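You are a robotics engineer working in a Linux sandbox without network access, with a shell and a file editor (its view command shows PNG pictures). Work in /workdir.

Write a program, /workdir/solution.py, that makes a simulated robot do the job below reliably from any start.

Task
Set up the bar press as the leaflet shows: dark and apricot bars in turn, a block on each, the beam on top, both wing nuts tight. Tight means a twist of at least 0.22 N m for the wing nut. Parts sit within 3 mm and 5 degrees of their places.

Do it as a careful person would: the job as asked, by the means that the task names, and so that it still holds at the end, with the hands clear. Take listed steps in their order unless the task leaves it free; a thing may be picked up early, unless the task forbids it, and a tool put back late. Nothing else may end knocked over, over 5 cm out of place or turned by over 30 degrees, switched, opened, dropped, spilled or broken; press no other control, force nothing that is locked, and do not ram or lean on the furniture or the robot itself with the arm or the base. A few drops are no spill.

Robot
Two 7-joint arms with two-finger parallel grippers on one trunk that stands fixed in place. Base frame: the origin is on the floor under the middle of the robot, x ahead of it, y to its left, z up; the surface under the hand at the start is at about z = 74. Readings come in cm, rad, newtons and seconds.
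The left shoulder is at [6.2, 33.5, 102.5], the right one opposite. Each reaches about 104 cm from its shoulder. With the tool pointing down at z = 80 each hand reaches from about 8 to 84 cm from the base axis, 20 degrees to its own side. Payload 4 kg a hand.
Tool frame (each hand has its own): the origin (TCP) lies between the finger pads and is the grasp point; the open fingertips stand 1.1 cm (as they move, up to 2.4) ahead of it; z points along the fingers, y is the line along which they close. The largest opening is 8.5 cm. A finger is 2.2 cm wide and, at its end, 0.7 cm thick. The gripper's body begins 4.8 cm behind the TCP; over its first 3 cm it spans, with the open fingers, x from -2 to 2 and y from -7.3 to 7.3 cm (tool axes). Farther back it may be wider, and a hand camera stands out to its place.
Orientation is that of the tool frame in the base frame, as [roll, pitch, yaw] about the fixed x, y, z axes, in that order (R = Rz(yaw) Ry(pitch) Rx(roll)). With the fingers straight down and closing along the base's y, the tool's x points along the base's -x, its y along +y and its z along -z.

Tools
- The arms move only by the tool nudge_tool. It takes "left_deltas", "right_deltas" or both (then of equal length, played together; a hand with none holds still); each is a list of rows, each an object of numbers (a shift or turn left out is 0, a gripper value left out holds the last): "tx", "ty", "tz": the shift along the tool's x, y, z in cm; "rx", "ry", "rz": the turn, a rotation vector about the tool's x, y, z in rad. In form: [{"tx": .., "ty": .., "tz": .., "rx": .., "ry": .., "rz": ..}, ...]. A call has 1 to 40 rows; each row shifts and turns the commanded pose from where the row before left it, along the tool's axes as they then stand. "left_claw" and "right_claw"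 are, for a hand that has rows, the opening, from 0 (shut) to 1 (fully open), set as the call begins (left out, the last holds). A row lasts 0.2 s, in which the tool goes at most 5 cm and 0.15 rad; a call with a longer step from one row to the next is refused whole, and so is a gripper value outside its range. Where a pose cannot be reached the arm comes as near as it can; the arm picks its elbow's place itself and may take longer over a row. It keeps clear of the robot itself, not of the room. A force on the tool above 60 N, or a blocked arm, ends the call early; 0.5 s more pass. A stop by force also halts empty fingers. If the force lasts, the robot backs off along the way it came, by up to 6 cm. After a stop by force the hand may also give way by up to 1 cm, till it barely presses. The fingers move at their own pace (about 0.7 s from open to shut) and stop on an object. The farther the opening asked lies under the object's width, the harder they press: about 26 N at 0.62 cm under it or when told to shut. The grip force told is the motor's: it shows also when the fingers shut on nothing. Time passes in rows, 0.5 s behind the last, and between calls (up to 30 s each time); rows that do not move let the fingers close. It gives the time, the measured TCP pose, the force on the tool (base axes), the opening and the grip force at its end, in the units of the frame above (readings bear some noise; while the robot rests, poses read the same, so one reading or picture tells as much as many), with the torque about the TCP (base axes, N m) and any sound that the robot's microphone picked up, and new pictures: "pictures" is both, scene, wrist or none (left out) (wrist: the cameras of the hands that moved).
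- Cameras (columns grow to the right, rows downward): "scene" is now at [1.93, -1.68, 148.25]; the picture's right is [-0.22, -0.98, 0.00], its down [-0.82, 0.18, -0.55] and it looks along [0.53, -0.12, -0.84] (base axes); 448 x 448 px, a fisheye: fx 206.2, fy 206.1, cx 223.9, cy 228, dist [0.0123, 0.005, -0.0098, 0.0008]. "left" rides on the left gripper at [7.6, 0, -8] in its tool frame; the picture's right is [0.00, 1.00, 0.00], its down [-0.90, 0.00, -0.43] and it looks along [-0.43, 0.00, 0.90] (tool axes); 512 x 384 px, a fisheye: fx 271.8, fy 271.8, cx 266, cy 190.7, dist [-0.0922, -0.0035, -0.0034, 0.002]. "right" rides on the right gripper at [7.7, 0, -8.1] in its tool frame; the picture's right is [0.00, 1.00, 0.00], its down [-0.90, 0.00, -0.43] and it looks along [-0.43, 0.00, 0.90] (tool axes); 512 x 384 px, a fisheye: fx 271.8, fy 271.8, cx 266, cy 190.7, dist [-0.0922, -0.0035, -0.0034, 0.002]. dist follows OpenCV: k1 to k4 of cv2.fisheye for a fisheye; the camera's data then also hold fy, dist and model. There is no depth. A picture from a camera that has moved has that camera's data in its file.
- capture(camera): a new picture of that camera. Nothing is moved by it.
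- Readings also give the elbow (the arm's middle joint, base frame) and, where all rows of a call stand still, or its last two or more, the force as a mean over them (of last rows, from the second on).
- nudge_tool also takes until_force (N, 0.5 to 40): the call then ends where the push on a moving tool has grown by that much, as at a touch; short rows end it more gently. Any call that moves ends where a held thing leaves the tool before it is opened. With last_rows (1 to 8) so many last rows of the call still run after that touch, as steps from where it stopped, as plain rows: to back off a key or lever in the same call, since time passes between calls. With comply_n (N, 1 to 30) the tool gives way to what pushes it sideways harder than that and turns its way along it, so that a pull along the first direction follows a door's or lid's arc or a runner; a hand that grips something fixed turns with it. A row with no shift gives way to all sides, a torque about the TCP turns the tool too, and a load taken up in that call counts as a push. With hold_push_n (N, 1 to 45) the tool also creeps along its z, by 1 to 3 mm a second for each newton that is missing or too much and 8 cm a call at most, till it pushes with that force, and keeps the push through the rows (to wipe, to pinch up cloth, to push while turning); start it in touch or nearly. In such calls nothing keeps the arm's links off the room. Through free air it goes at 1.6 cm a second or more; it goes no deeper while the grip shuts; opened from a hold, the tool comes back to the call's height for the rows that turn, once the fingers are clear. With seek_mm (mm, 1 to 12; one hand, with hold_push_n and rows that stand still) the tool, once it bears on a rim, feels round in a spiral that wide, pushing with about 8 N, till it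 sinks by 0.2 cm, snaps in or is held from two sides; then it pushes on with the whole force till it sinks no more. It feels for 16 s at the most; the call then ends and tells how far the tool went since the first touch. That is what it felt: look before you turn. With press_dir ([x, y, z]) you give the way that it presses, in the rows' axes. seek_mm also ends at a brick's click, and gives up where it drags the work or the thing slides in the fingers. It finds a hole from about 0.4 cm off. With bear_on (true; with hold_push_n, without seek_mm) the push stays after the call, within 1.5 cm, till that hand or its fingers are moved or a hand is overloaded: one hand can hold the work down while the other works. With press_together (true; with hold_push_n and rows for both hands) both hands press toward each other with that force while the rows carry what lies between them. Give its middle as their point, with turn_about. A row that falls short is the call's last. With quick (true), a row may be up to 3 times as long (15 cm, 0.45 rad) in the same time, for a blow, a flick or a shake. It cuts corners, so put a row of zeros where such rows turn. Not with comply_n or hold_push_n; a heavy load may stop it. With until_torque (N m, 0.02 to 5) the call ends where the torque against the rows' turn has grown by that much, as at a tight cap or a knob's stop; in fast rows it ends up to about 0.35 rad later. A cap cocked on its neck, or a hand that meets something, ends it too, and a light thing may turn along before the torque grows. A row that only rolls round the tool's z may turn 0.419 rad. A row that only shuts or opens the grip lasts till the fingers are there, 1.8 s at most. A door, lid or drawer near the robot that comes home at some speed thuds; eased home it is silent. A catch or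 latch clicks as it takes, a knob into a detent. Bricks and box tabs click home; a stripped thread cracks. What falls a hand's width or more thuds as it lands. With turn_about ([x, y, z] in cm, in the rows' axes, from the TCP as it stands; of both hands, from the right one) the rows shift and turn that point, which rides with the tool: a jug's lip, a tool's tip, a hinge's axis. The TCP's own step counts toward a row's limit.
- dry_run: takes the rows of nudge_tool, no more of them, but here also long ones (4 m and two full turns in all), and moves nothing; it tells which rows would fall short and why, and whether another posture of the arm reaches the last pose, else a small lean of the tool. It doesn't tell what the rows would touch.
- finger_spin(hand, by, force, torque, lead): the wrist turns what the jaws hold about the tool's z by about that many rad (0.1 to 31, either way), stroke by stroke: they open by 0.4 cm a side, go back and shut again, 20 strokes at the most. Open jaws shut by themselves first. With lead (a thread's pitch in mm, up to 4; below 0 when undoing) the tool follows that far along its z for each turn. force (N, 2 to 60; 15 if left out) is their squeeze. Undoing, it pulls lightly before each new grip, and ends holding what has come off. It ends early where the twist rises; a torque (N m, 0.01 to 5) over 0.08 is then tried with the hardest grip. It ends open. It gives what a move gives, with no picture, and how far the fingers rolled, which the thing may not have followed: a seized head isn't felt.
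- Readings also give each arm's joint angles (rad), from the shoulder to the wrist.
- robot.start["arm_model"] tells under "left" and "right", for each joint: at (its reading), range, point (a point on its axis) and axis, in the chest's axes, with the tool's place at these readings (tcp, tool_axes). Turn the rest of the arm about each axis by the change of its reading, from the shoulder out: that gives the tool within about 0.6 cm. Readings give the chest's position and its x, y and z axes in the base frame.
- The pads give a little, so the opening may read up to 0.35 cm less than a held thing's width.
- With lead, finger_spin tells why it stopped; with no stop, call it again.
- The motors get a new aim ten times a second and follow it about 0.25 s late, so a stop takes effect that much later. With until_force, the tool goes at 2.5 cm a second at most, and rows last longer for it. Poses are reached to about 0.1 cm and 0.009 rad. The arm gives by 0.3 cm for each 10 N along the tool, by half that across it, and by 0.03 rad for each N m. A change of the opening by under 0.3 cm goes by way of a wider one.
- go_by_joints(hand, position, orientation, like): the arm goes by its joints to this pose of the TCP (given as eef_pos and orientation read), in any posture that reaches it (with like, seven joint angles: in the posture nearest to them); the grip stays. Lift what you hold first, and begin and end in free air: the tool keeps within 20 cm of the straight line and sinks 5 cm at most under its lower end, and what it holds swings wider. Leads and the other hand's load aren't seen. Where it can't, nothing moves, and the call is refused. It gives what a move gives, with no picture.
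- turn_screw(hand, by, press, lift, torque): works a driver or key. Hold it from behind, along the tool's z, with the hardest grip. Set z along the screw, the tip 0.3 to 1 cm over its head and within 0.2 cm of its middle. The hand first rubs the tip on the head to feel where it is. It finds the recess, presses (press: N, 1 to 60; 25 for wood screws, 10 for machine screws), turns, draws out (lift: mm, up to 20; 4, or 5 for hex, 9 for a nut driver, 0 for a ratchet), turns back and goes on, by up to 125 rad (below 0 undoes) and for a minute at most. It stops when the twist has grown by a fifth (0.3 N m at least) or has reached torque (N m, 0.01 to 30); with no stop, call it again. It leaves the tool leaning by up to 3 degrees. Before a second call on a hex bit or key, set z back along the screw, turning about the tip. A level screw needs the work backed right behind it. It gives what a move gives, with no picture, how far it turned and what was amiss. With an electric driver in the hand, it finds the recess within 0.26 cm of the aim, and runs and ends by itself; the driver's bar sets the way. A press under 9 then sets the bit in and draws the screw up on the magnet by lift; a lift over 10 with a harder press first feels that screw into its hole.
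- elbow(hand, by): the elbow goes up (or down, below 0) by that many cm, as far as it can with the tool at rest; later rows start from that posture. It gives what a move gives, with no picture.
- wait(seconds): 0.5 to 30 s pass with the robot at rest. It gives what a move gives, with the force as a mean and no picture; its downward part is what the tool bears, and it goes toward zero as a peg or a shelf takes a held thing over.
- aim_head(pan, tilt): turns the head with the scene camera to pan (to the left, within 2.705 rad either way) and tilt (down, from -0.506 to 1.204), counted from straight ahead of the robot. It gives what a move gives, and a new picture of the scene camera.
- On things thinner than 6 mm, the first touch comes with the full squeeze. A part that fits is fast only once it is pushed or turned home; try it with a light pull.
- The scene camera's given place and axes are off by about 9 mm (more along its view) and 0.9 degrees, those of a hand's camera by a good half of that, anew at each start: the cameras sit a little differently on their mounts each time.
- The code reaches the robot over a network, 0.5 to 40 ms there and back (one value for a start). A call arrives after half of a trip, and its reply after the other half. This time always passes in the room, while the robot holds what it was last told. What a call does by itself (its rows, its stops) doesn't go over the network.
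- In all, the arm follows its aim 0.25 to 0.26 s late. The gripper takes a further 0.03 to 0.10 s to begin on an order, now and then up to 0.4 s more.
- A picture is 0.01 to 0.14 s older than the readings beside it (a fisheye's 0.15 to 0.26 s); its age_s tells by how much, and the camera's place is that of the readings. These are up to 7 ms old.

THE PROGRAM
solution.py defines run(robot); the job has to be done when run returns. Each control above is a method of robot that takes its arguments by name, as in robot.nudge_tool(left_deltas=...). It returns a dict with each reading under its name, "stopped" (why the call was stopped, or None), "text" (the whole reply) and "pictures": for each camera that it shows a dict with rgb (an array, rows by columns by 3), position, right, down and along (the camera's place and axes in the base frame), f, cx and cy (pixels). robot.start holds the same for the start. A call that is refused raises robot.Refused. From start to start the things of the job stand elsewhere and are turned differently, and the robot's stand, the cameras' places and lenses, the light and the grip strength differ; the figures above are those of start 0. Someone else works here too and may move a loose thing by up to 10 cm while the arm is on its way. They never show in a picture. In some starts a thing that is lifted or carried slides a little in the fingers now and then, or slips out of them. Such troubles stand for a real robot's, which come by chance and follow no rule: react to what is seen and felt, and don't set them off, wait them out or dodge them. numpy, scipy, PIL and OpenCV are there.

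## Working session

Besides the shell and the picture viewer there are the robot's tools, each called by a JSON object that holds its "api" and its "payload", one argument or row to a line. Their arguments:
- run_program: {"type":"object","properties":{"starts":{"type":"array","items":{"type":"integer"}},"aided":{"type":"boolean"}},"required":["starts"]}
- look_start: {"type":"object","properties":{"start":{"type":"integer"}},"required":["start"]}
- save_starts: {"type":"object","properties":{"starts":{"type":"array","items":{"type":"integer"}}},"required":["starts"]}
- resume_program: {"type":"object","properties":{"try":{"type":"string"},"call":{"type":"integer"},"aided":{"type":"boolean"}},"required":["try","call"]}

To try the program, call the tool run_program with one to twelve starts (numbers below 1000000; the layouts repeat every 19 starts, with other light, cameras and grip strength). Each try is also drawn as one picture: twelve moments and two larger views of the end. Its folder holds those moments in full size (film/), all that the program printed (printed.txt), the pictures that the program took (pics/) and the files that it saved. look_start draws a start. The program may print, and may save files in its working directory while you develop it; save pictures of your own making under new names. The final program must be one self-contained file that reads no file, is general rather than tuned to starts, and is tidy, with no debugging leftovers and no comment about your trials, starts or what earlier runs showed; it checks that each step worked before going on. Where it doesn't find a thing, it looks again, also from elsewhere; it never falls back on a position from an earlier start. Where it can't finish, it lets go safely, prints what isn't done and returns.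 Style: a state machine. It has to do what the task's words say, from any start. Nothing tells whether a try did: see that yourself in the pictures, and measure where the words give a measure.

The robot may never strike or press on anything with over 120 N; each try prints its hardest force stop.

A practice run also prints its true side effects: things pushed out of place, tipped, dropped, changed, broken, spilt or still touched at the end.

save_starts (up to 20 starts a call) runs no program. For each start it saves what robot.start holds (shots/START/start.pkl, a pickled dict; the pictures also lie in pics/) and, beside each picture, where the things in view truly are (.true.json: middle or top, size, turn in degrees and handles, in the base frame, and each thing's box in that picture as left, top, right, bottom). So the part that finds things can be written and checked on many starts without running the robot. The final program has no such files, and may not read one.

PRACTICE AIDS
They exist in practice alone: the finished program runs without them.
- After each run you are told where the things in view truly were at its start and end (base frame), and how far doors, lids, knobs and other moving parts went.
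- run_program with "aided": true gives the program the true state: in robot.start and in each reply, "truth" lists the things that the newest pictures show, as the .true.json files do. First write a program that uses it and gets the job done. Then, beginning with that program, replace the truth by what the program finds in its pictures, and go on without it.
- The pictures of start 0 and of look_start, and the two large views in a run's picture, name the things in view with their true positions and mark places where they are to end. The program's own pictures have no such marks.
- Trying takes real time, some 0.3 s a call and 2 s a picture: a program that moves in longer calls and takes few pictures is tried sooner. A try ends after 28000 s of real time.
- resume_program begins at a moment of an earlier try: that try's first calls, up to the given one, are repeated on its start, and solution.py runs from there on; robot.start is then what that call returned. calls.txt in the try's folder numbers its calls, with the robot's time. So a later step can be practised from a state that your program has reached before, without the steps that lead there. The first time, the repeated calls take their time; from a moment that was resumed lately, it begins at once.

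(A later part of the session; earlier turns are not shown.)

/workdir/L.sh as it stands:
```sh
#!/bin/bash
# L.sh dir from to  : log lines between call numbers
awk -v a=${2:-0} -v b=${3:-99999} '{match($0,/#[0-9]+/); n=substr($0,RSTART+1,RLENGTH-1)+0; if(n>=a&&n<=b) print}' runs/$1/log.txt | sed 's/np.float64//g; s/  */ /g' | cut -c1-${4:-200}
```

View /workdir/v/a.png

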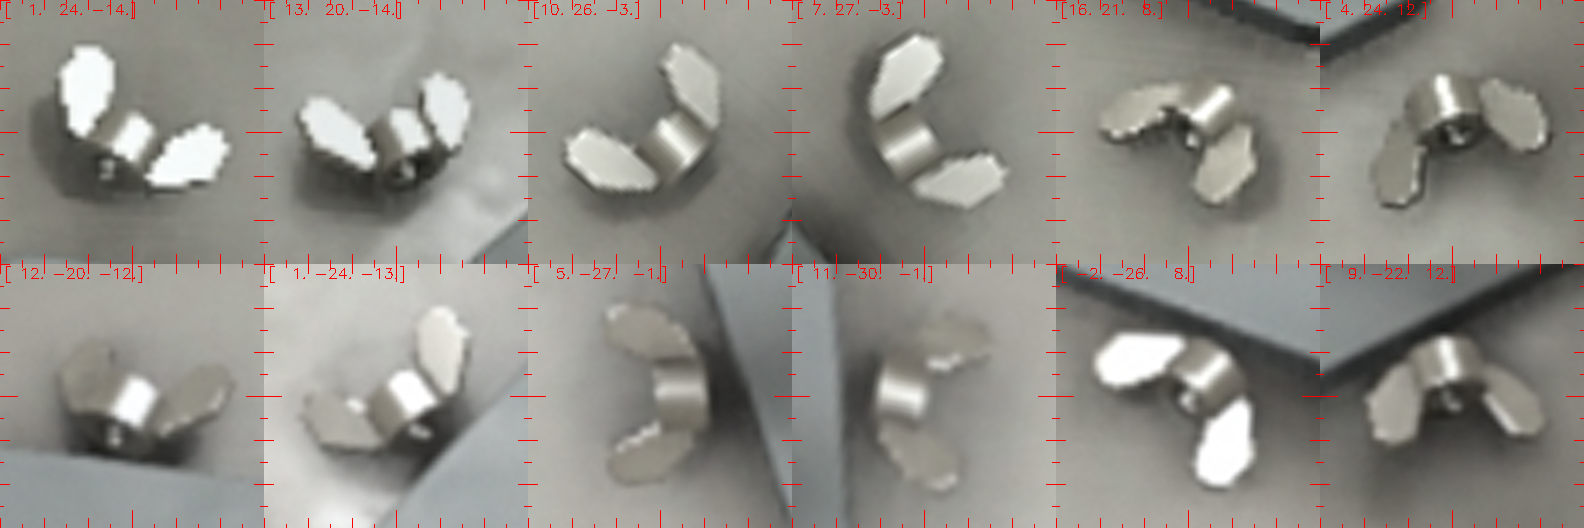

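```bash
cd /workdir; ./L.sh 031_start44 45 330 210 | grep -v "  wall \| wall \[\|> recover\| base [01]\|rack\|settled\|entered\|seated\|slid\|level\|elbow" | head -64
```

```text
[113s #46] inspect wall left [0.62 0.66] moved by [-0.05 -0.03 0. ]
[113s #46] slots [-1.0, 10.6]
[113s #46] plan fit left 1.0 0.001 at [51.04 27.49 78.1 ] tilt 0.0 grip [-0. 0. 5.02] [ 0. 0. -1.]
[124s #50] hover 0.916 [0.04 0.13 0. ] True
[128s #52] at grip [ 0.03 -0.09 0.05] [-0.4 0.4 -0.5] 
[129s #53] closed [ 0.03 -0.09 0.08] [-0.5 -0.3 0.4] 1.01 27.0
[131s #54] INJECT f
[144s #60] SETBACK align the wall has slipped out of the fingers
[146s #61] lost at [ 29.53 -11.02 85.5 ]
[147s #62] > search
[176s #81] locate wall 0 [(0, 2.0, 0.93, 3.58, [27.2, -8.6, 75.9]), (6, 2.0, 0.92, 3.59, [27.2, -8.6, 75.9]), (5, 2.0, 0.92, 3.59, [27.2, -8.6, 75.9])]
[176s #81] slots [1.8, -4.4]
[176s #81] plan hand over left 4.4 3.879 at [27.19 -8.64 75.91] tilt 89.32 grip [-4. 1.92 2.2 ] [ 0. -1. 0.]
[218s #86] hover 1.0 [-0.01 0.02 0. ] True
[222s #88] at grip [ 0.03 0.01 -0. ] [-0.4 -0.2 -0.4] 
[223s #89] closed [ 0.03 0. -0. ] [-0.4 -1.3 -1.1] 4.38 26.5
[225s #90] > examine
[249s #102] examined 3 0.83 [-0. -0. -0.01] [-0. 0. 0.]
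[249s #102] slots [5.6, -1.2]
[249s #102] plan hand over left 4.4 2.806 at [38.01 -1.3 94.56] tilt 135.641 grip [-3.97 1.92 2.2 ] [-0. -1. 0.]
[249s #102] > hand_over
[260s #104] taker 1.355 [ 0. -0. 5.02] [-0. 0. -1.] [-0. 0.69 -0.72]
[268s #108] hover 0.882 [ 0.01 -0.04 0.01]
[272s #110] at grip [0.02 0.1 0.01] [ 0.4 -0.5 0.2] 
[273s #111] closed [0.01 0.06 0.01] [0. 1.5 0.3] 1.01 27.1
[277s #113] > examine
[300s #125] examined 3 0.702 [-0.02 -0. -0.01] [ 0. -0. -0.]
[300s #125] slots [22.2, -0.6]
[300s #125] plan fit right 1.0 0.004 at [42.05 2.02 94.04] tilt 45.873 grip [ 0.03 -0. 5. ] [ 0. -0. -1.]
[318s #130] load 0.859 [0.02 0.13 0.02] [-0. 0.05 1.33]
[339s #146] pressed -0.047
[353s #154] inspect wall left [0.65 0.67] moved by [-0.08 -0.04 0. ]
[353s #154] slots [-1.1, 10.6]
[353s #154] plan fit left 1.0 0.001 at [55.81 27.43 78.1 ] tilt 0.0 grip [-0. 0. 5.02] [ 0. 0. -1.]
[364s #158] hover 0.909 [0.01 0.12 0. ] True
[368s #160] at grip [-0.07 0.01 0.06] [-0.1 0. -0.4] 
[368s #161] closed [-0.07 0.01 0.05] [-1.4 1.3 0.5] 0.98 26.3
[379s #167] load 0.69 [-0. 0.34 0. ] [-0. 0.01 1.96]
[395s #178] pressed -0.07
[409s #186] inspect plate right [0.86 0.89] moved by [0.01 0.02 0. ]
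[409s #186] plan fit right 0.3 0.001 at [40.86 25.12 77.6 ] tilt 0.0 grip [ 0. -0. 4.21] [-0. 0. -1.]
[416s #190] hover 0.747 [0. 0. 0.] False
[420s #192] at grip [-0.03 -0.08 0.05] [ 0.7 0.1 -0.3] 
[421s #193] closed [-0.03 -0.07 0.04] [0. 0.4 0.9] 0.3 22.1
[422s #194] INJECT f
[434s #200] SETBACK align the plate has slipped out of the fingers
[435s #201] lost at [35.88 15.94 85.98]
[436s #202] > search
[463s #221] locate plate 1 [(4, 1.65, 0.76, 2.97, [35.8, 18.3, 77.9]), (7, 1.64, 0.75, 2.97, [35.8, 18.3, 77.9]), (8, 1.64, 0.75, 2.96, [35.8, 18.3, 77.9])]
[463s #221] plan fit right 0.3 0.205 at [35.75 18.27 77.9 ] tilt 10.337 grip [ 0.2 -0. 4.19] [-0.12 0. -0.99]
[495s #226] hover 0.51 [0.04 0.03 0. ] False
[499s #228] at grip [ 0.02 0.08 -0.03] [ 0.1 0.6 -0.7] 
[500s #229] closed [ 0.01 0.08 -0.03] [-0.4 -0.4 -0.3] 0.26 21.7
[510s #235] load 0.836 [-0.01 0.1 -0. ] [-0. -0.01 1.23]
[528s #246] pressed -0.041
[538s #253] inspect plate right [0.92 0.95] moved by [-0. -0.04 0. ]
[538s #253] plan fit right 0.3 0.001 at [34.04 25.2 77.6 ] tilt 0.0 grip [ 0. -0. 4.21] [-0. 0. -1.]
[543s #257] hover 0.863 [-0.01 0. 0. ] False
[547s #259] at grip [-0. -0.08 -0.06] [ 0.4 -0.4 -0.1] 
[548s #260] closed [-0.01 -0.08 -0.05] [ 0.5 0.3 -0.2] 0.26 21.9
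[550s #261] INJECT m
[553s #264] SOUND None
[558s #267] SETBACK align the plate has slipped out of the fingers
[560s #268] lost at [42.39 12.01 91.26]
```

```bash
cd /workdir; ls; wc -l src/*.py; cat build.sh; cat scen.json
```

```text
L.sh
build.sh
dev.py
devrun.py
ex1.py
ex2.py
ex3.py
ex4.py
ex5.py
ex6.py
ex7.py
ex8.py
ex9.py
lib0.py
m1.py
m2.py
m3.py
m4.py
m5.py
m6.py
meas.py
pics
resume.txt
runs
scen.json
shots
solution.py
src
start0
t1.py
t10.py
t11.py
t12.py
t13.py
t14.py
t15.py
t16.py
t17.py
t18.py
t2.py
t3.py
t4.py
t5.py
t6.py
t7.py
t8.py
t9.py
tools.py
upto.txt
v
   281 src/a_geometry.py
   154 src/b_view.py
    90 src/c_fit.py
   222 src/d_arms.py
   153 src/e_find.py
   131 src/e_locate.py
   126 src/f_grips.py
   140 src/g_cell.py
   144 src/g_plan.py
   562 src/h_job.py
  2003 total
#!/bin/bash
# usage: build.sh dev | final   -> solution.py
cd /workdir
python - "$@" <<'Q'
import sys,glob,re
final=sys.argv[1]=='final'
parts=[open(f).read().strip('\n') for f in sorted(glob.glob('src/*.py'))+([] if final else ['devrun.py'])]
text='\n\n\n'.join(parts)+'\n'
if final:
    text='\n'.join(l for l in text.split('\n') if not re.match(r'\s*log(_state)?\(',l) and not l.endswith('# dev'))
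open('solution.py','w').write(text)
Q
python -c "import ast;ast.parse(open('solution.py').read())" && wc -l solution.py
{"44": "0f 1 2f 3m", "32": "0 1 2 3 4 5 6 7h 8m 9a 10f 11h 12f"}
```

```bash
cd /workdir; cat src/a_geometry.py src/b_view.py
```

```text
"""Set up the bar press: side walls, cross plates, bars, blocks, beam and wing nuts.

Lengths are in cm, angles in rad, forces in N. A pose is a 4 x 4 matrix in the robot's base frame.
"""
import functools
import itertools
from collections import Counter
from dataclasses import dataclass, replace

import cv2
import numpy as np
from scipy.spatial import cKDTree
from scipy.spatial.distance import cdist
from scipy.spatial.transform import Rotation

HANDS = ("left", "right")
SIDES = {"left": 1, "right": -1}
FULL_OPENING = 8.5
TABLE_Z = 74.0
MAT_Z = 75.4
FREE_AIR_Z = 87.5
WORK_AREA = ((15.0, 92.0), (-70.0, 62.0))

# The press, measured from the middle of the base's top face; x runs along the grooves.
BASE_HEIGHT = 2.35
GROOVE_Y = 4.5
GROOVE_DEPTH = 0.95
SLOT_PITCH = 3.55
MOULD_TOP = 3.45
STUD_X = 10.8
SHOULDER_TOP = 5.6
STUD_TOP = 8.2


# ---------------------------------------------------------------- poses

def shift(x=0.0, y=0.0, z=0.0):
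    pose = np.eye(4)
    pose[:3, 3] = x, y, z
    return pose


def turn(x=0.0, y=0.0, z=0.0):
    """The turn given by a rotation vector."""
    pose = np.eye(4)
    pose[:3, :3] = cv2.Rodrigues(np.array([x, y, z], float))[0]
    return pose


def small_step(vector):
    return shift(*vector[:3]) @ turn(*vector[3:])


def inverse(pose):
    result = np.eye(4)
    result[:3, :3] = pose[:3, :3].T
    result[:3, 3] = -pose[:3, 3] @ pose[:3, :3]
    return result


def apply(pose, points):
    return np.asarray(points, float) @ pose[:3, :3].T + pose[:3, 3]


def rotation_vector(pose):
    return Rotation.from_matrix(pose[:3, :3]).as_rotvec()


def gap(a, b):
    """Distance and angle between two poses."""
    step = inverse(a) @ b
    return np.linalg.norm(step[:3, 3]), np.linalg.norm(rotation_vector(step))


def heading(pose):
    return np.arctan2(pose[1, 0], pose[0, 0])


def unit(vectors):
    return vectors / (np.linalg.norm(vectors, axis=-1, keepdims=True) + 1e-12)


def wrap(angle):
    return (angle + np.pi) % (2 * np.pi) - np.pi


HALF_TURN = turn(z=np.pi)
FINGERS_DOWN = turn(y=np.pi)


# ---------------------------------------------------------------- shapes

def box(x, y, z):
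    """A box from three (low, high) spans; a single number is a half width about zero."""
    return np.array([(-s, s) if np.isscalar(s) else sorted(s) for s in (x, y, z)], float).T


def ray_hits(boxes, origin, rays, reach=np.inf):
    """Which rays from the origin meet one of the boxes within `reach` ray lengths."""
    scale = 1 / np.where(np.abs(rays) < 1e-9, 1e-9, rays)
    hit = np.zeros(rays.shape[:-1], bool)
    for low, high in boxes:
        a, b = (low - origin) * scale, (high - origin) * scale
        enter, leave = np.minimum(a, b).max(-1), np.maximum(a, b).min(-1)
        hit |= (enter < leave) & (leave > 0) & (enter < reach)
    return hit


def box_distance(boxes, points):
    """Distance of each point from the nearest box, below zero inside one."""
    out = np.maximum(boxes[:, None, 0] - points, points - boxes[:, None, 1])
    return (np.linalg.norm(np.maximum(out, 0), axis=-1) + np.minimum(out.max(-1), 0)).min(0)


def wireframe(boxes, spacing):
    """Points along the edges of the boxes."""
    points = []
    for low, high in boxes:
        for k in range(3):
            ticks = [np.linspace(low[i], high[i], 2 + (i == k) * int((high[i] - low[i]) / spacing)) for i in range(3)]
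            points.append(np.stack(np.meshgrid(*ticks), -1).reshape(-1, 3))
    return np.concatenate(points)


class Shape:
    """A rigid thing made of boxes, with sample points along its outer edges.

    `lines` are lists of points, joined by further edges. `bulk` are boxes that hide things
    and are in the way, but have no edges of their own. `rounding` is the radius of the edges.
    """

    def __init__(self, boxes, lines=(), bulk=(), rounding=0.0, spacing=0.4):
        self.rounding = rounding
        self.boxes = np.array(list(boxes) + list(bulk))
        self.low, self.high = self.boxes[:, 0].min(0), self.boxes[:, 1].max(0)
        self.middle = (self.low + self.high) / 2
        self.corners, self.wire = np.unique(wireframe(self.boxes, 1e3), axis=0), wireframe(self.boxes, spacing)
        samples = [s for b in boxes for s in self._box_edges(b, spacing)]
        for a, b in (pair for line in lines for pair in zip(np.array(line), np.array(line)[1:])):
            count = max(1, round(np.linalg.norm(b - a) / spacing))
            samples += [(a + (b - a) * (k + 0.5) / count, unit(b - a), np.zeros((2, 3))) for k in range(count)]
        self.points, self.tangents, self.faces = (np.array([each[k] for each in samples], float) for k in range(3))

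    def _box_edges(self, bounds, spacing):
        """Yields point, tangent and the two vectors that lead across the faces beside the edge."""
        size, axes = bounds[1] - bounds[0], np.eye(3)
        for k, (i, j) in enumerate([(1, 2), (0, 2), (0, 1)]):
            count = max(2, int(size[k] / spacing))
            margin = min(0.15 + self.rounding, 0.35 * size[k])
            for side_i, side_j in itertools.product((0, 1), repeat=2):
                out_i, out_j = axes[i] * (2 * side_i - 1), axes[j] * (2 * side_j - 1)
                corner = axes[i] * bounds[side_i, i] + axes[j] * bounds[side_j, j]
                for along in np.linspace(bounds[0, k] + margin, bounds[1, k] - margin, count):
                    point = corner + axes[k] * along
                    beside = point + 0.02 * np.array([out_i - out_j, out_j - out_i, out_i + out_j])
                    if box_distance(self.boxes, beside).min() > 0:
                        yield point, axes[k], np.array([-out_i * size[i], -out_j * size[j]])


class Rack(Shape):
    """A block with slits along x in which parts stand. Its sizes in x and y are half sizes."""

    def __init__(self, slits, slit_width, length, width, floor, top):
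        self.slits = slits
        cuts = [-width] + [y + side * slit_width for y in slits for side in (-1, 1)] + [width]
        ribs = [box(length, span, (floor, top)) for span in zip(cuts[::2], cuts[1::2])]
        super().__init__([box(length, width, (0, floor))] + ribs)


def circle(x, z, radius):
    return [(x + radius * np.cos(a), radius * np.sin(a), z) for a in np.linspace(0, 2 * np.pi, 25)]


def base_shape():
    top, sides = (-GROOVE_DEPTH, 0), (-1, 1)
    boxes = [box(12.8, 6.6, (-BASE_HEIGHT, -GROOVE_DEPTH)), box(8.86, GROOVE_Y - 0.56, top)]
    boxes += [box(8.86, (s * (GROOVE_Y + 0.56), s * 6.6), top) for s in sides]
    boxes += [box((s * 8.86, s * 12.8), 6.6, top) for s in sides]
    posts = [box((s * STUD_X - r, s * STUD_X + r), r, (0, height))
             for s in sides for r, height in ((0.8, SHOULDER_TOP), (0.4, STUD_TOP))]
    return Shape(boxes, bulk=posts, spacing=0.6)


def wall_shape():
    """The slots are on the side of -y."""
    cuts = [-8.8] + [k * SLOT_PITCH + s * 0.205 for k in range(-2, 3) for s in (-1, 1)] + [8.8]
    ribs = [box(span, (-0.5, -0.08), (0, 4.4)) for span in zip(cuts[::2], cuts[1::2])]
    return Shape([box(8.8, (-0.08, 0.5), (0, 4.4))] + ribs)


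def nut_shape():
    """The wings stand out along x."""
    wing = [(0.95, 0.15), (2.0, 1.05), (2.12, 1.85), (1.85, 2.25), (1.4, 2.3), (1.05, 1.9), (0.85, 1.1)]
    lines = [[(s * x, y, z) for x, z in wing] for s in (-1, 1) for y in (-0.18, 0.18)]
    lines += [circle(0, z, radius) for z in (0, 1.05) for radius in (0.44, 0.86)]
    bulk = [box(x, y, (0, 1.05)) for x, y in ((0.82, 0.3), (0.62, 0.62), (0.3, 0.82))]
    bulk += [box((s * 1.1, s * 2.0), 0.18, (1.05, 2.15)) for s in (-1, 1)]
    return Shape([], lines, bulk, spacing=0.15)


BASE = base_shape()
NUT = nut_shape()
WALL = wall_shape()
PLATE = Shape([box(4.35, 0.15, (0, 3.6))], spacing=0.25)
RACKS = {WALL: Rack((-2.4, 2.4), 0.55, 5.0, 4.1, 0.5, 1.6), PLATE: Rack(3.4 * np.arange(-2, 3), 0.22, 2.8, 7.8, 0.4, 1.4)}
BAR = Shape([box(3.8, 1.5, (0, 2.0))], rounding=0.45, spacing=0.25)
BLOCK = Shape([box(3.9, 1.55, (0, 1.6)), box(2.55, 0.8, (1.6, 3.6))], spacing=0.25)
BEAM = Shape([box(12.6, 1.4, (0, 1.6))], [circle(s * STUD_X, 1.6, 0.46) for s in (-1, 1)])
LEAFLET = Shape([box(21, (0, 0.1), (0, 29.7))], bulk=[box(20.9, (0.1, 8), (0, 29.6))], spacing=1.5)
MAT = Shape([box(42, 18, (-1.4, 0))], spacing=1.5)
TRAY = Shape([box(12, 5.75, (0, 0.4))] + [box(12, (s * 5.35, s * 5.75), (0.4, 1.2)) for s in (-1, 1)]
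             + [box((s * 11.6, s * 12), 5.35, (0.4, 1.2)) for s in (-1, 1)], spacing=0.8)


def fingertip_reach(opening):
    """How far the fingertips stand ahead of the TCP: they swing on links."""
    return np.sqrt(5.67 ** 2 - (opening / 2 - 0.55) ** 2) - 3.2


def finger_boxes(opening, closing_to=None):
    """The fingers at this opening, with their tips as far ahead as they will be once they close."""
    tip, inner = fingertip_reach(closing_to or opening), opening / 2
    steps = [(1.1, 0.75, 0, 1.8), (1.1, 1.3, 1.8, 3.8), (1.9, 1.5, 3.8, 7.0), (1.4, 3.1, 4.2, 5.6),
             (1.4, 3.1 + 0.3 * (4.25 - inner), 5.6, 7.0)]
    return np.array([box(width, (s * inner, s * (inner + thick)), (tip - far, tip - near))
                     for width, thick, near, far in steps for s in (-1, 1)])


def palm_boxes(opening):
    return np.array([box(2.0, 6.4 + 0.9 * opening / FULL_OPENING, (-10, -4.8)), box(4.0, 4.4, (-16, -7.8))])


WRIST_BOXES = np.array([box((3.6, 10.7), 2.9, (-13.4, -6.1)), box(5.2, 5.2, (-36, -13.6))])


@dataclass(eq=False)
class Thing:
    name: str
    shape: Shape
    pose: np.ndarray

    @property
    def middle(self):
        return apply(self.pose, self.shape.middle)

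    def distance(self, points, plumb=False):
        """How far each point is from the thing; with `plumb`, at the height of the thing's middle."""
        if plumb:
            points = points * (1, 1, 0) + (0, 0, self.middle[2])
        return box_distance(self.shape.boxes, apply(inverse(self.pose), points))



SHOULDER_BAR = Thing("shoulder bar", Shape([], bulk=[box((-3, 14), 42, (84, 89.7))], spacing=2), np.eye(4))
TABLE = Thing("table", Shape([], bulk=[box((19, 120), 90, (70, TABLE_Z))], spacing=50), np.eye(4))


def clearance(shape, pose, things):
    """How near a shape at that pose comes to any of the things, up to 3 cm; below zero if it cuts into one."""
    wire, nearest = apply(pose, shape.wire), 3.0
    low, high = wire.min(0) - nearest, wire.max(0) + nearest
    for thing in things:
        corners = apply(thing.pose, thing.shape.corners)
        if (corners.min(0) < high).all() and (corners.max(0) > low).all():
            close = wire[((wire > corners.min(0) - nearest) & (wire < corners.max(0) + nearest)).all(1)]
            nearest = thing.distance(close).min(initial=nearest)
            if nearest < 0:
                break
            edges = apply(inverse(pose) @ thing.pose, thing.shape.wire)
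            edges = edges[((edges > shape.low - nearest) & (edges < shape.high + nearest)).all(1)]
            nearest = box_distance(shape.boxes, edges).min(initial=nearest)
    return nearest


@functools.cache
def hand_shape(opening=FULL_OPENING, closing_to=None):
    return Shape([], bulk=[*finger_boxes(opening, closing_to), *palm_boxes(opening), *WRIST_BOXES], spacing=0.5)


def lowest(shape, pose):
    return (shape.corners @ pose[2, :3]).min() + pose[2, 3]
# ---------------------------------------------------------------- pictures

def camera_pose(picture):
    pose = shift(*picture["position"])
    pose[:3, :3] = Rotation.from_matrix(np.array([picture["right"], picture["down"], picture["along"]]).T).as_matrix()
    return pose


class View:
    """A picture from a hand camera. `mounts` holds, by hand, the camera's pose in the tool frame."""

    def __init__(self, picture, hand, tool, opening, mounts):
        self.hand, self.tool, self.opening, self.mounts = hand, tool, opening, mounts
        self.rgb = np.asarray(picture["rgb"]).astype(np.float32)
        self.focal = np.array([picture["f"], picture.get("fy", picture["f"])])
        self.centre = np.array([picture["cx"], picture["cy"]])
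        self.lens = np.r_[np.array(picture["dist"])[::-1], 1.0]
        self.gripper = np.concatenate([finger_boxes(opening), palm_boxes(FULL_OPENING)]) + [[-0.15], [0.15]]
        self.tones, self.likenesses = None, {}

    @property
    def camera(self):
        return self.tool @ self.mounts[self.hand]

    def pixels(self, local):
        """Fisheye projection of points in the camera's own frame."""
        radius = np.hypot(local[..., 0], local[..., 1]) + 1e-12
        angle = np.arctan2(radius, local[..., 2])
        bent = angle * np.polyval(self.lens, np.minimum(angle, 1.5) ** 2)
        return self.centre + self.focal * local[..., :2] * (bent / radius)[..., None]

    def project(self, points):
        return self.pixels(apply(inverse(self.camera), points))

    def sees(self, points, things=()):
        """Which points are in the picture, hidden neither by the gripper nor by one of the things."""
        eye = self.camera[:3, 3]
        pixels = self.project(points)
        seen = ((pixels > 5) & (pixels < np.array(self.rgb.shape[1::-1]) - 6)).all(-1)
        seen &= np.linalg.norm(pixels - self.centre, axis=-1) < 0.9 * self.focal[0]
        rays = points - eye
        reach = 1 - 0.1 / np.linalg.norm(rays, axis=-1)
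        for pose, boxes in [(self.tool, self.gripper)] + [(t.pose, t.shape.boxes) for t in things]:
            seen &= ~ray_hits(boxes, apply(inverse(pose), eye), rays @ pose[:3, :3], reach)
        return seen

    def likeness(self, colour):
        """How well each pixel agrees with a colour, from 0 to 1."""
        if self.tones is None:
            logs = np.log(self.rgb + 6)
            ground = level_grid(around(self.camera[:3, 3], 30), 1.0, MAT_Z)
            ground = ground[self.sees(ground) & (ground[..., 0] > WORK_AREA[0][0] + 10)]
            grey = sample(logs, self.project(ground)[None])[0]
            red, green, blue = np.moveaxis(logs - np.median(grey, axis=0), -1, 0)
            self.tones = dict(light=green, warm=red - blue, ruddy=red - 2 * green + blue)
        if colour not in self.likenesses:
            self.likenesses[colour] = colour(**self.tones).astype(np.float32)
        return self.likenesses[colour]


def level_grid(area, cell, z):
    """The middles of the cells of a level grid over ((x from, to), (y from, to)), in rows of x."""
    ticks = [np.arange(low + cell / 2, high, cell) for low, high in area]
    return np.stack(np.meshgrid(*ticks, [z], indexing="ij"), -1)[:, :, 0]


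def around(point, radius):
    return np.round(point[:2])[:, None] + (-radius, radius)


def sample(image, pixels):
    pixels = pixels.astype(np.float32)
    return cv2.remap(image, pixels[..., 0], pixels[..., 1], cv2.INTER_LINEAR, borderMode=cv2.BORDER_REPLICATE)



def ramp(values, low, high):
    return ((values - low) / (high - low)).clip(0, 1)


def golden(light, warm, ruddy):
    """Pale wood, and apricot too."""
    return ramp(warm + 0.3 * np.minimum(light, 0) - ruddy, 0.1, 0.45)


def apricot(light, warm, ruddy):
    return ramp(warm + 0.5 * light - ruddy, 0.5, 0.9)


def brown(light, warm, ruddy):
    return ramp(warm + 2 * ruddy - 0.3 * light, 0.1, 0.55) * ramp(ruddy - 0.1 * warm, -0.03, 0.04) * ramp(light, -2, -1.5)


def dark(light, warm, ruddy):
    return np.maximum(brown(light, warm, ruddy), ramp(-light, 0.35, 0.9))


def white(light, warm, ruddy):
    return ramp(light - np.maximum(warm - 0.1, 0), 0.0, 0.55)


def printed(light, warm, ruddy):
    return np.maximum(ramp(light, 0.1, 0.35), golden(light, warm, ruddy))


def bluish(light, warm, ruddy):
    return ramp(-warm, -0.12, 0.18)


def busy(light, warm, ruddy):
    """Small glints and shades, as on a shiny nut."""
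    return np.sqrt(np.maximum(cv2.cornerMinEigenVal(np.float32(light.clip(-1.2, 1)), 9, 3), 0))


def steel(light, warm, ruddy):
    return ramp(light - np.maximum(warm - 0.1, 0), -0.5, 0.8) - brown(light, warm, ruddy)


class Plan:
    """The views laid over one another on a level plane; what lies at that level shows sharply."""

    CELL = 0.25

    def __init__(self, views, area, z, things=()):
        self.points = level_grid(area, self.CELL, z)
        coarse = level_grid(area, 1.0, z)
        self.layers = []
        for view in views:
            rays = view.camera[:3, 3] - coarse
            weight = cv2.erode(view.sees(coarse, things) * rays[..., 2] ** 4 / (rays ** 2).sum(-1) ** 3, None)
            if weight.any():
                self.layers.append([view] + [cv2.resize(a.astype(np.float32), self.points.shape[1::-1])
                                             for a in (view.project(coarse), weight)])
        self.weight = sum((weight for _, _, weight in self.layers), np.full(self.points.shape[:2], 1e-9))

    def paint(self, colour):
        return sum(sample(view.likeness(colour), pixels) * weight for view, pixels, weight in self.layers) / self.weight

    def respond(self, picture, stencil, yaws):
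        """The best answer of the picture to a stencil at each place, and the yaw that gives it.

        A stencil is a list of (weight, boxes): it adds up the weighted means over those areas.
        """
        radius = np.ceil(max(np.linalg.norm(np.array(boxes), axis=-1).max() for _, boxes in stencil))
        cells = level_grid(around(np.zeros(2), radius + self.CELL / 2), self.CELL, 0)
        best, best_yaw = np.full(picture.shape, -np.inf), np.zeros(picture.shape)
        for yaw in yaws:
            turned = apply(turn(z=-yaw), cells.reshape(-1, 3))
            covers = [(weight, ramp(-box_distance(np.array(boxes), turned), -0.12, 0.12)) for weight, boxes in stencil]
            kernel = sum(weight * cover / cover.sum() for weight, cover in covers).reshape(cells.shape[:2])
            answer = cv2.filter2D(picture.astype(np.float32), -1, kernel.astype(np.float32))
            best_yaw[answer > best] = yaw
            best = np.maximum(best, answer)
        return best * cv2.erode(np.float32(self.weight > 1e-6), np.ones((13, 13))), best_yaw
```

```bash
cd /workdir; cat src/c_fit.py src/d_arms.py
```

```text
# ---------------------------------------------------------------- fitting shapes to pictures

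ALL_FREE = np.array([1, 1, 1, 0.2, 0.2, 0.2])
PROPPED = ALL_FREE.copy()
FIXED_HEIGHT = np.array([1, 1, 0, 0, 0, 0.2])
IN_FINGERS = np.array([1, 0, 1, 0, 0.2, 0])
MOUNT_SPREAD = np.array([0.6, 0.6, 0.6, 0.015, 0.015, 0.015])


def visible_edges(view, thing, others, outline_only):
    """The edge samples of a thing that the view shows well, with the way outward across each."""
    shape = thing.shape
    eye = apply(inverse(thing.pose), view.camera[:3, 3])
    rays = shape.points - eye
    across = unit(np.cross(rays, shape.tangents))
    widths = np.einsum("nfk,nk->nf", shape.faces, across)
    across *= np.where(widths.sum(1) > 0, -1, 1)[:, None]
    outline = widths.prod(1) >= 0
    inward = unit(shape.faces).sum(1)
    points = shape.points + shape.rounding * (inward + np.where(outline[:, None], across, -unit(inward)))
    if outline_only:
        keep = outline & ~ray_hits(shape.boxes, eye, rays + 0.2 * across)
    else:
        facing = np.einsum("nfk,nk->nf", shape.faces[:, ::-1], rays) > 0
        pixels_wide = np.abs(widths) * view.focal[0] / np.linalg.norm(rays, axis=1)[:, None]
        keep = ~(facing & (pixels_wide > 0.6) & (pixels_wide < 2.0)).any(1)
    keep &= view.sees(apply(thing.pose, shape.points), [thing, *others])
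    return points[keep], across[keep]


def find_edges(view, thing, reach, others=(), colour=None):
    """Looks across each visible edge, `reach` pixels to both sides, for the step in the picture.

    With `colour`, only the outline is sought, where that colour ends.
    Gives the edge points, the pixels found, the directions searched, and which were found.
    """
    points, across = visible_edges(view, thing, others, colour is not None)
    if not len(points):
        return points, np.zeros((0, 2)), np.zeros((0, 2)), np.zeros(0, bool)
    pixels = view.project(apply(thing.pose, points))
    normals = unit(view.project(apply(thing.pose, points + 0.01 * across)) - pixels)
    offsets = np.arange(-reach - 1, reach + 1.01, 0.5)
    line = pixels[:, None] + offsets[:, None] * normals[:, None]
    sideways = normals[:, None, ::-1] * (1, -1)
    image = view.rgb if colour is None else view.likeness(colour)
    profile = sum(sample(image, line + k * sideways) for k in range(-2, 3)) / 5
    slope = profile[:, :-2] - profile[:, 2:]
    slope = np.linalg.norm(slope, axis=2) / 8 if colour is None else slope / 0.1
    inner = slope[:, 1:-1]
    peaks = inner * ((inner >= slope[:, :-2]) & (inner > slope[:, 2:]) & (inner > 1))
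    best = (peaks * np.exp(-(offsets[2:-2] / reach) ** 2)).argmax(1)
    before, at, after = (slope[np.arange(len(best)), best + k] for k in range(3))
    offset = offsets[best + 2] + (0.25 * (before - after) / np.minimum(before - 2 * at + after, -1e-6)).clip(-0.5, 0.5)
    return points, pixels + offset[:, None] * normals, normals, peaks.max(1) > 0


def fit(thing, views, reaches, spread=ALL_FREE, others=(), colour=None, calibrate=(), axes=None):
    """Moves the thing's pose until its edges lie on those in the views.

    `spread` tells how far each of the six freedoms may be off, in the thing's own axes. The cameras of the
    hands in `calibrate` are corrected along with it. Gives the share of the edges that then match.
    """
    origin = shift(*thing.middle) @ turn(z=heading(thing.pose)) if axes is None else axes
    within = inverse(origin) @ thing.pose
    spread = np.concatenate([spread] + [MOUNT_SPREAD] * len(calibrate))
    mounts = views[0].mounts
    first_mounts = dict(mounts)

    def errors(values, clues):
        steps = (values * spread).reshape(-1, 6)
        thing.pose = origin @ small_step(steps[0]) @ within
        for hand, step in zip(calibrate, steps[1:]):
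            mounts[hand] = first_mounts[hand] @ small_step(step)
        return np.concatenate([((view.project(apply(thing.pose, points[found])) - pixels[found]) * normals[found]).sum(1)
                               for view, (points, pixels, normals, found) in zip(views, clues)])

    values, free = np.zeros(len(spread)), np.flatnonzero(spread)
    for reach in reaches:
        clues = [find_edges(view, thing, reach, others, colour) for view in views]
        error = errors(values, clues)
        jacobian = np.array([errors(values + 1e-3 * np.eye(len(values))[k], clues) - error for k in free]).T / 1e-3
        step = np.zeros(len(free))
        for scale in (reach / 2, reach / 4, reach / 4, reach / 5):
            weighted = jacobian.T / (1 + ((error + jacobian @ step) / scale) ** 2)
            step = -np.linalg.solve(weighted @ jacobian + np.eye(len(free)), weighted @ error + values[free])
        values[free] += step
        error = errors(values, clues)
    return (np.abs(error) < 0.8).sum() / max(20, sum(len(clue[0]) for clue in clues))


# ---------------------------------------------------------------- arms

class Setback(Exception):
    """A step did not work out; the text says how."""


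class Kinematics:
    """One arm with its elbow on top, to tell beforehand which poses it reaches."""

    UPPER_ARM, FOREARM, WRIST_TO_TCP = 42.1, 31.4, 31.0

    def __init__(self, start, hand):
        model = start["arm_model"][hand]
        chest = shift(*start["chest position"])
        chest[:3, :3] = np.array(start["chest axes"]).T
        self.limits = np.array(model["range"])
        self.shoulder = apply(chest, [*model["point"][0][:2], model["point"][1][2]])
        self.sense = np.sign(model["axis"][0][2])
        self.other_arm = None

    def wrist(self, pose):
        """The wrist as seen from the shoulder."""
        return pose[:3, 3] - self.WRIST_TO_TCP * pose[:3, 2] - self.shoulder

    def bearing(self, pose):
        x, y, _ = self.wrist(pose)
        return np.arctan2(y, x)

    def posture(self, pose):
        """The seven joint angles for a pose; the arm is stretched out if the pose is too far."""
        wrist, upper, fore = self.wrist(pose), self.UPPER_ARM, self.FOREARM
        bend = np.arccos(np.clip((wrist @ wrist - upper ** 2 - fore ** 2) / (2 * upper * fore), -1, 1))
        lean = np.arctan2(np.hypot(*wrist[:2]), wrist[2]) - np.arctan2(fore * np.sin(bend), upper + fore * np.cos(bend))
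        hand = inverse(turn(z=self.bearing(pose)) @ turn(y=lean + bend)) @ pose @ HALF_TURN
        twist, flex, roll = np.arctan2(hand[1, 2], hand[0, 2]), np.arccos(hand[2, 2]), np.arctan2(hand[2, 1], -hand[2, 0])
        return np.array([self.sense * self.bearing(pose), lean, 0, bend, -self.sense * twist, flex, -self.sense * roll])

    def attitude(self, joints):
        """How the tool is turned in such a posture."""
        bearing, _, _, _, twist, _, roll = self.sense * joints
        return turn(z=bearing) @ turn(y=joints[1] + joints[3]) @ turn(z=-twist) @ turn(y=joints[5]) @ turn(z=np.pi - roll)

    def skeleton(self, pose, joints):
        """Points along the middle of the arm and the hand."""
        bearing, lean = self.sense * joints[0], joints[1]
        elbow = self.UPPER_ARM * np.array([np.sin(lean) * np.cos(bearing), np.sin(lean) * np.sin(bearing), np.cos(lean)])
        knots = self.shoulder + np.array([np.zeros(3), elbow, self.wrist(pose), pose[:3, 3] - self.shoulder])
        return np.linspace(knots[:-1], knots[1:], 8).reshape(-1, 3)

    def spare(self, pose):
        """How much room the arm has left at the pose, in rad; below zero if it is too little."""
        joints = self.posture(pose)
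        low = np.maximum(self.limits[:, 0] + 0.2, (-1.33, -9, -9, -9, -1.7, 0.2, -9))
        high = np.minimum(self.limits[:, 1] - (0, 0.2, 0, 0.05, 0, 0.1, 0.2), (1.33, 9, 9, 9, 1.7, 9, 9))
        spare = min((joints - low).min(), (high - joints).min())
        return min(spare, (cdist(self.skeleton(pose, joints), self.other_arm).min() - 16) / 20) if spare > 0 else spare

    def within_reach(self, pose):
        """The pose, drawn level toward the shoulder as far as is needed to reach it easily."""
        wrist = self.wrist(pose)
        excess = np.hypot(*wrist[:2]) - np.sqrt(72.0 ** 2 - wrist[2] ** 2)
        return shift(*-max(excess, 0) * unit(wrist[:2])) @ pose


def tool_pose(position, yaw, pitch=0.0):
    """Fingers down with the camera toward `yaw`; a pitch above zero lifts the camera's view."""
    return shift(*position) @ turn(z=yaw + np.pi) @ turn(y=-pitch) @ FINGERS_DOWN


def view_pose(target, distance, yaw, slant=0.0):
    """The tool pose whose camera sees the target, clear of the fingers, `slant` off the vertical."""
    pose = tool_pose((0, 0, 0), yaw, slant - 0.26)
    pose[:3, 3] = target - apply(pose, (7.6 - 0.26 * distance, 0, 0.966 * distance - 8))
    return pose


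class Arms:
    """The robot's two arms and hand cameras, with the newest readings."""

    MAX_ROWS = 40

    def __init__(self, robot):
        self.robot, self.reading = robot, dict(robot.start)
        self.kinematics = {hand: Kinematics(robot.start, hand) for hand in HANDS}
        self.given_mounts = {hand: inverse(self.pose(hand)) @ camera_pose(robot.start["pictures"][hand]) for hand in HANDS}
        self.mounts = dict(self.given_mounts)

    def call(self, tool, **arguments):
        try:
            reply = getattr(self.robot, tool)(**arguments)
        except self.robot.Refused as refusal:
            raise Setback(f"{tool} was refused: {refusal}") from None
        self.reading.update(reply)
        return reply

    def pose(self, hand):
        pose = shift(*self.reading[f"{hand}_eef_pos"])
        pose[:3, :3] = Rotation.from_euler("xyz", self.reading[f"{hand}_orientation"]).as_matrix()
        return pose

    def joints(self, hand):
        return np.array(self.reading[f"{hand}_joint angles"])

    def elbow_swing(self, hand):
        """How far the upper arm is rolled from the posture with the elbow on top."""
        return abs(self.joints(hand)[2])

    def opening(self, hand):
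        return self.reading[f"{hand}_grip_width"]

    def force(self, hand):
        return np.array(self.reading[f"{hand}_wrist_force"])

    def torque(self, hand):
        return np.array(self.reading[f"{hand}_ft_torque"])

    def wait(self, seconds=0.5):
        self.call("wait", seconds=seconds)

    def look(self, *hands):
        """A picture from each of these hands, once the arms are at rest."""
        self.wait()
        return [View(self.robot.capture(camera=hand)["pictures"][hand], hand, self.pose(hand),
                     self.opening(hand), self.mounts) for hand in hands]

    def leg(self, hand, start, goal, speed):
        """Poses along a straight line, a row apart. A wide turn is made the way that the joints allow."""
        arm, swing = self.kinematics[hand], rotation_vector(inverse(start) @ goal)
        first, last = arm.posture(start), arm.posture(goal)
        first[6] = self.joints(hand)[6] + wrap(first[6] - self.joints(hand)[6])

        def pose_at(share):
            pose = arm.attitude(first + share * (last - first)) if np.linalg.norm(swing) > 0.3 else start @ turn(*share * swing)
            pose[:3, 3] = start[:3, 3] + share * (goal - start)[:3, 3]
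            return pose

        distance, angle = 20 * np.max([gap(pose_at(k / 20), pose_at((k + 1) / 20)) for k in range(20)], axis=0)
        count = int(np.ceil(max(distance / speed, angle / min(0.14, 0.07 * speed), 1)))
        pace = np.minimum(np.arange(1, count + 4), np.arange(count + 3, 0, -1)).clip(max=3) if count > 2 else np.ones(count)
        return [pose_at(share) for share in np.cumsum(pace) / pace.sum()]

    @staticmethod
    def row(step):
        values = np.r_[step[:3, 3], rotation_vector(step)]
        return dict(zip(("tx", "ty", "tz", "rx", "ry", "rz"), values.tolist()))

    def nudge(self, rows, **options):
        """Plays the rows of each hand; tells why the robot stopped early, or None."""
        count = max(map(len, rows.values()))
        for first in range(0, count, self.MAX_ROWS):
            chunk = {f"{hand}_deltas": (steps + [{}] * count)[first:min(first + self.MAX_ROWS, count)]
                     for hand, steps in rows.items()}
            stopped = self.call("nudge_tool", **chunk, **options)["stopped"]
            if stopped:
                return stopped
        return None

    def move(self, routes, speed=4.5, **options):
        """Takes each hand along its list of poses, `speed` cm a row."""
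        rows = {}
        for hand, route in routes.items():
            poses = [self.pose(hand)]
            for goal in route:
                poses += self.leg(hand, poses[-1], goal, speed)
            rows[hand] = [self.row(inverse(a) @ b) for a, b in zip(poses, poses[1:])]
        return self.nudge(rows, **options)

    def take_posture(self, hand, goal):
        """Goes to a pose in free air by the joints, which puts the elbow on top."""
        self.call("go_by_joints", hand=hand, position=goal[:3, 3].tolist(),
                  orientation=Rotation.from_matrix(goal[:3, :3]).as_euler("xyz").tolist(),
                  like=self.kinematics[hand].posture(goal).tolist())

    def settle(self, hand, goal, tip):
        """Goes to a pose close by, exactly for the point `tip` of the tool frame. Tells whether the way was free.

        The arm ignores tiny steps, so each correction rides on a larger one.
        """
        if self.move({hand: [goal]}, speed=0.5, until_force=4):
            return False
        for gain in (0.8, 0.6, 0.6, 0.6):
            error = rotation_vector(inverse(self.pose(hand)) @ goal)
            if abs(error[2]) < 0.003 and np.linalg.norm(error) < 0.01:
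                break
            self.nudge({hand: [self.row(turn(z=0.025)), self.row(turn(z=-0.025) @ turn(*gain * error))]}, until_force=4)
        for gain in (0.9, 0.7, 0.7, 0.7):
            error = apply(goal, tip) - apply(self.pose(hand), tip)
            if np.linalg.norm(error * (1, 1, 0.3)) < 0.03:
                break
            rows = self.steps(hand, gain * error + (0, 0, 0.4), 1) + self.steps(hand, (0, 0, -0.4), 0.2)
            if self.nudge({hand: rows}, until_force=4):
                return False
        return True

    def roll(self, hand, angle, step=0.4, **options):
        """Rolls the hand about its own axis, clockwise as seen from the wrist."""
        count = max(1, int(np.ceil(abs(angle) / step)))
        return self.nudge({hand: [{"rz": angle / count}] * count}, **options)

    def rolled(self, hand):
        """How far the last joint is rolled clockwise from the middle of its range."""
        return -self.kinematics[hand].sense * self.joints(hand)[6]

    def steps(self, hand, travel, length):
        """Rows of up to that length that shift the hand by a vector."""
        count = max(1, int(np.ceil(np.linalg.norm(travel) / length - 1e-6)))
        return [self.row(shift(*np.array(travel) @ self.pose(hand)[:3, :3] / count))] * count

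    def set_opening(self, hand, opening):
        self.nudge({hand: [{}]}, **claw(hand, opening))

    def body(self, hand):
        """The hand as a thing that is in the way."""
        return Thing(hand, hand_shape(round(self.opening(hand), 1)), self.pose(hand))


def claw(hand, opening):
    return {} if opening is None else {f"{hand}_claw": float(np.clip(opening / FULL_OPENING, 0, 1))}


def other_hand(hand):
    return HANDS[1 - HANDS.index(hand)]
```

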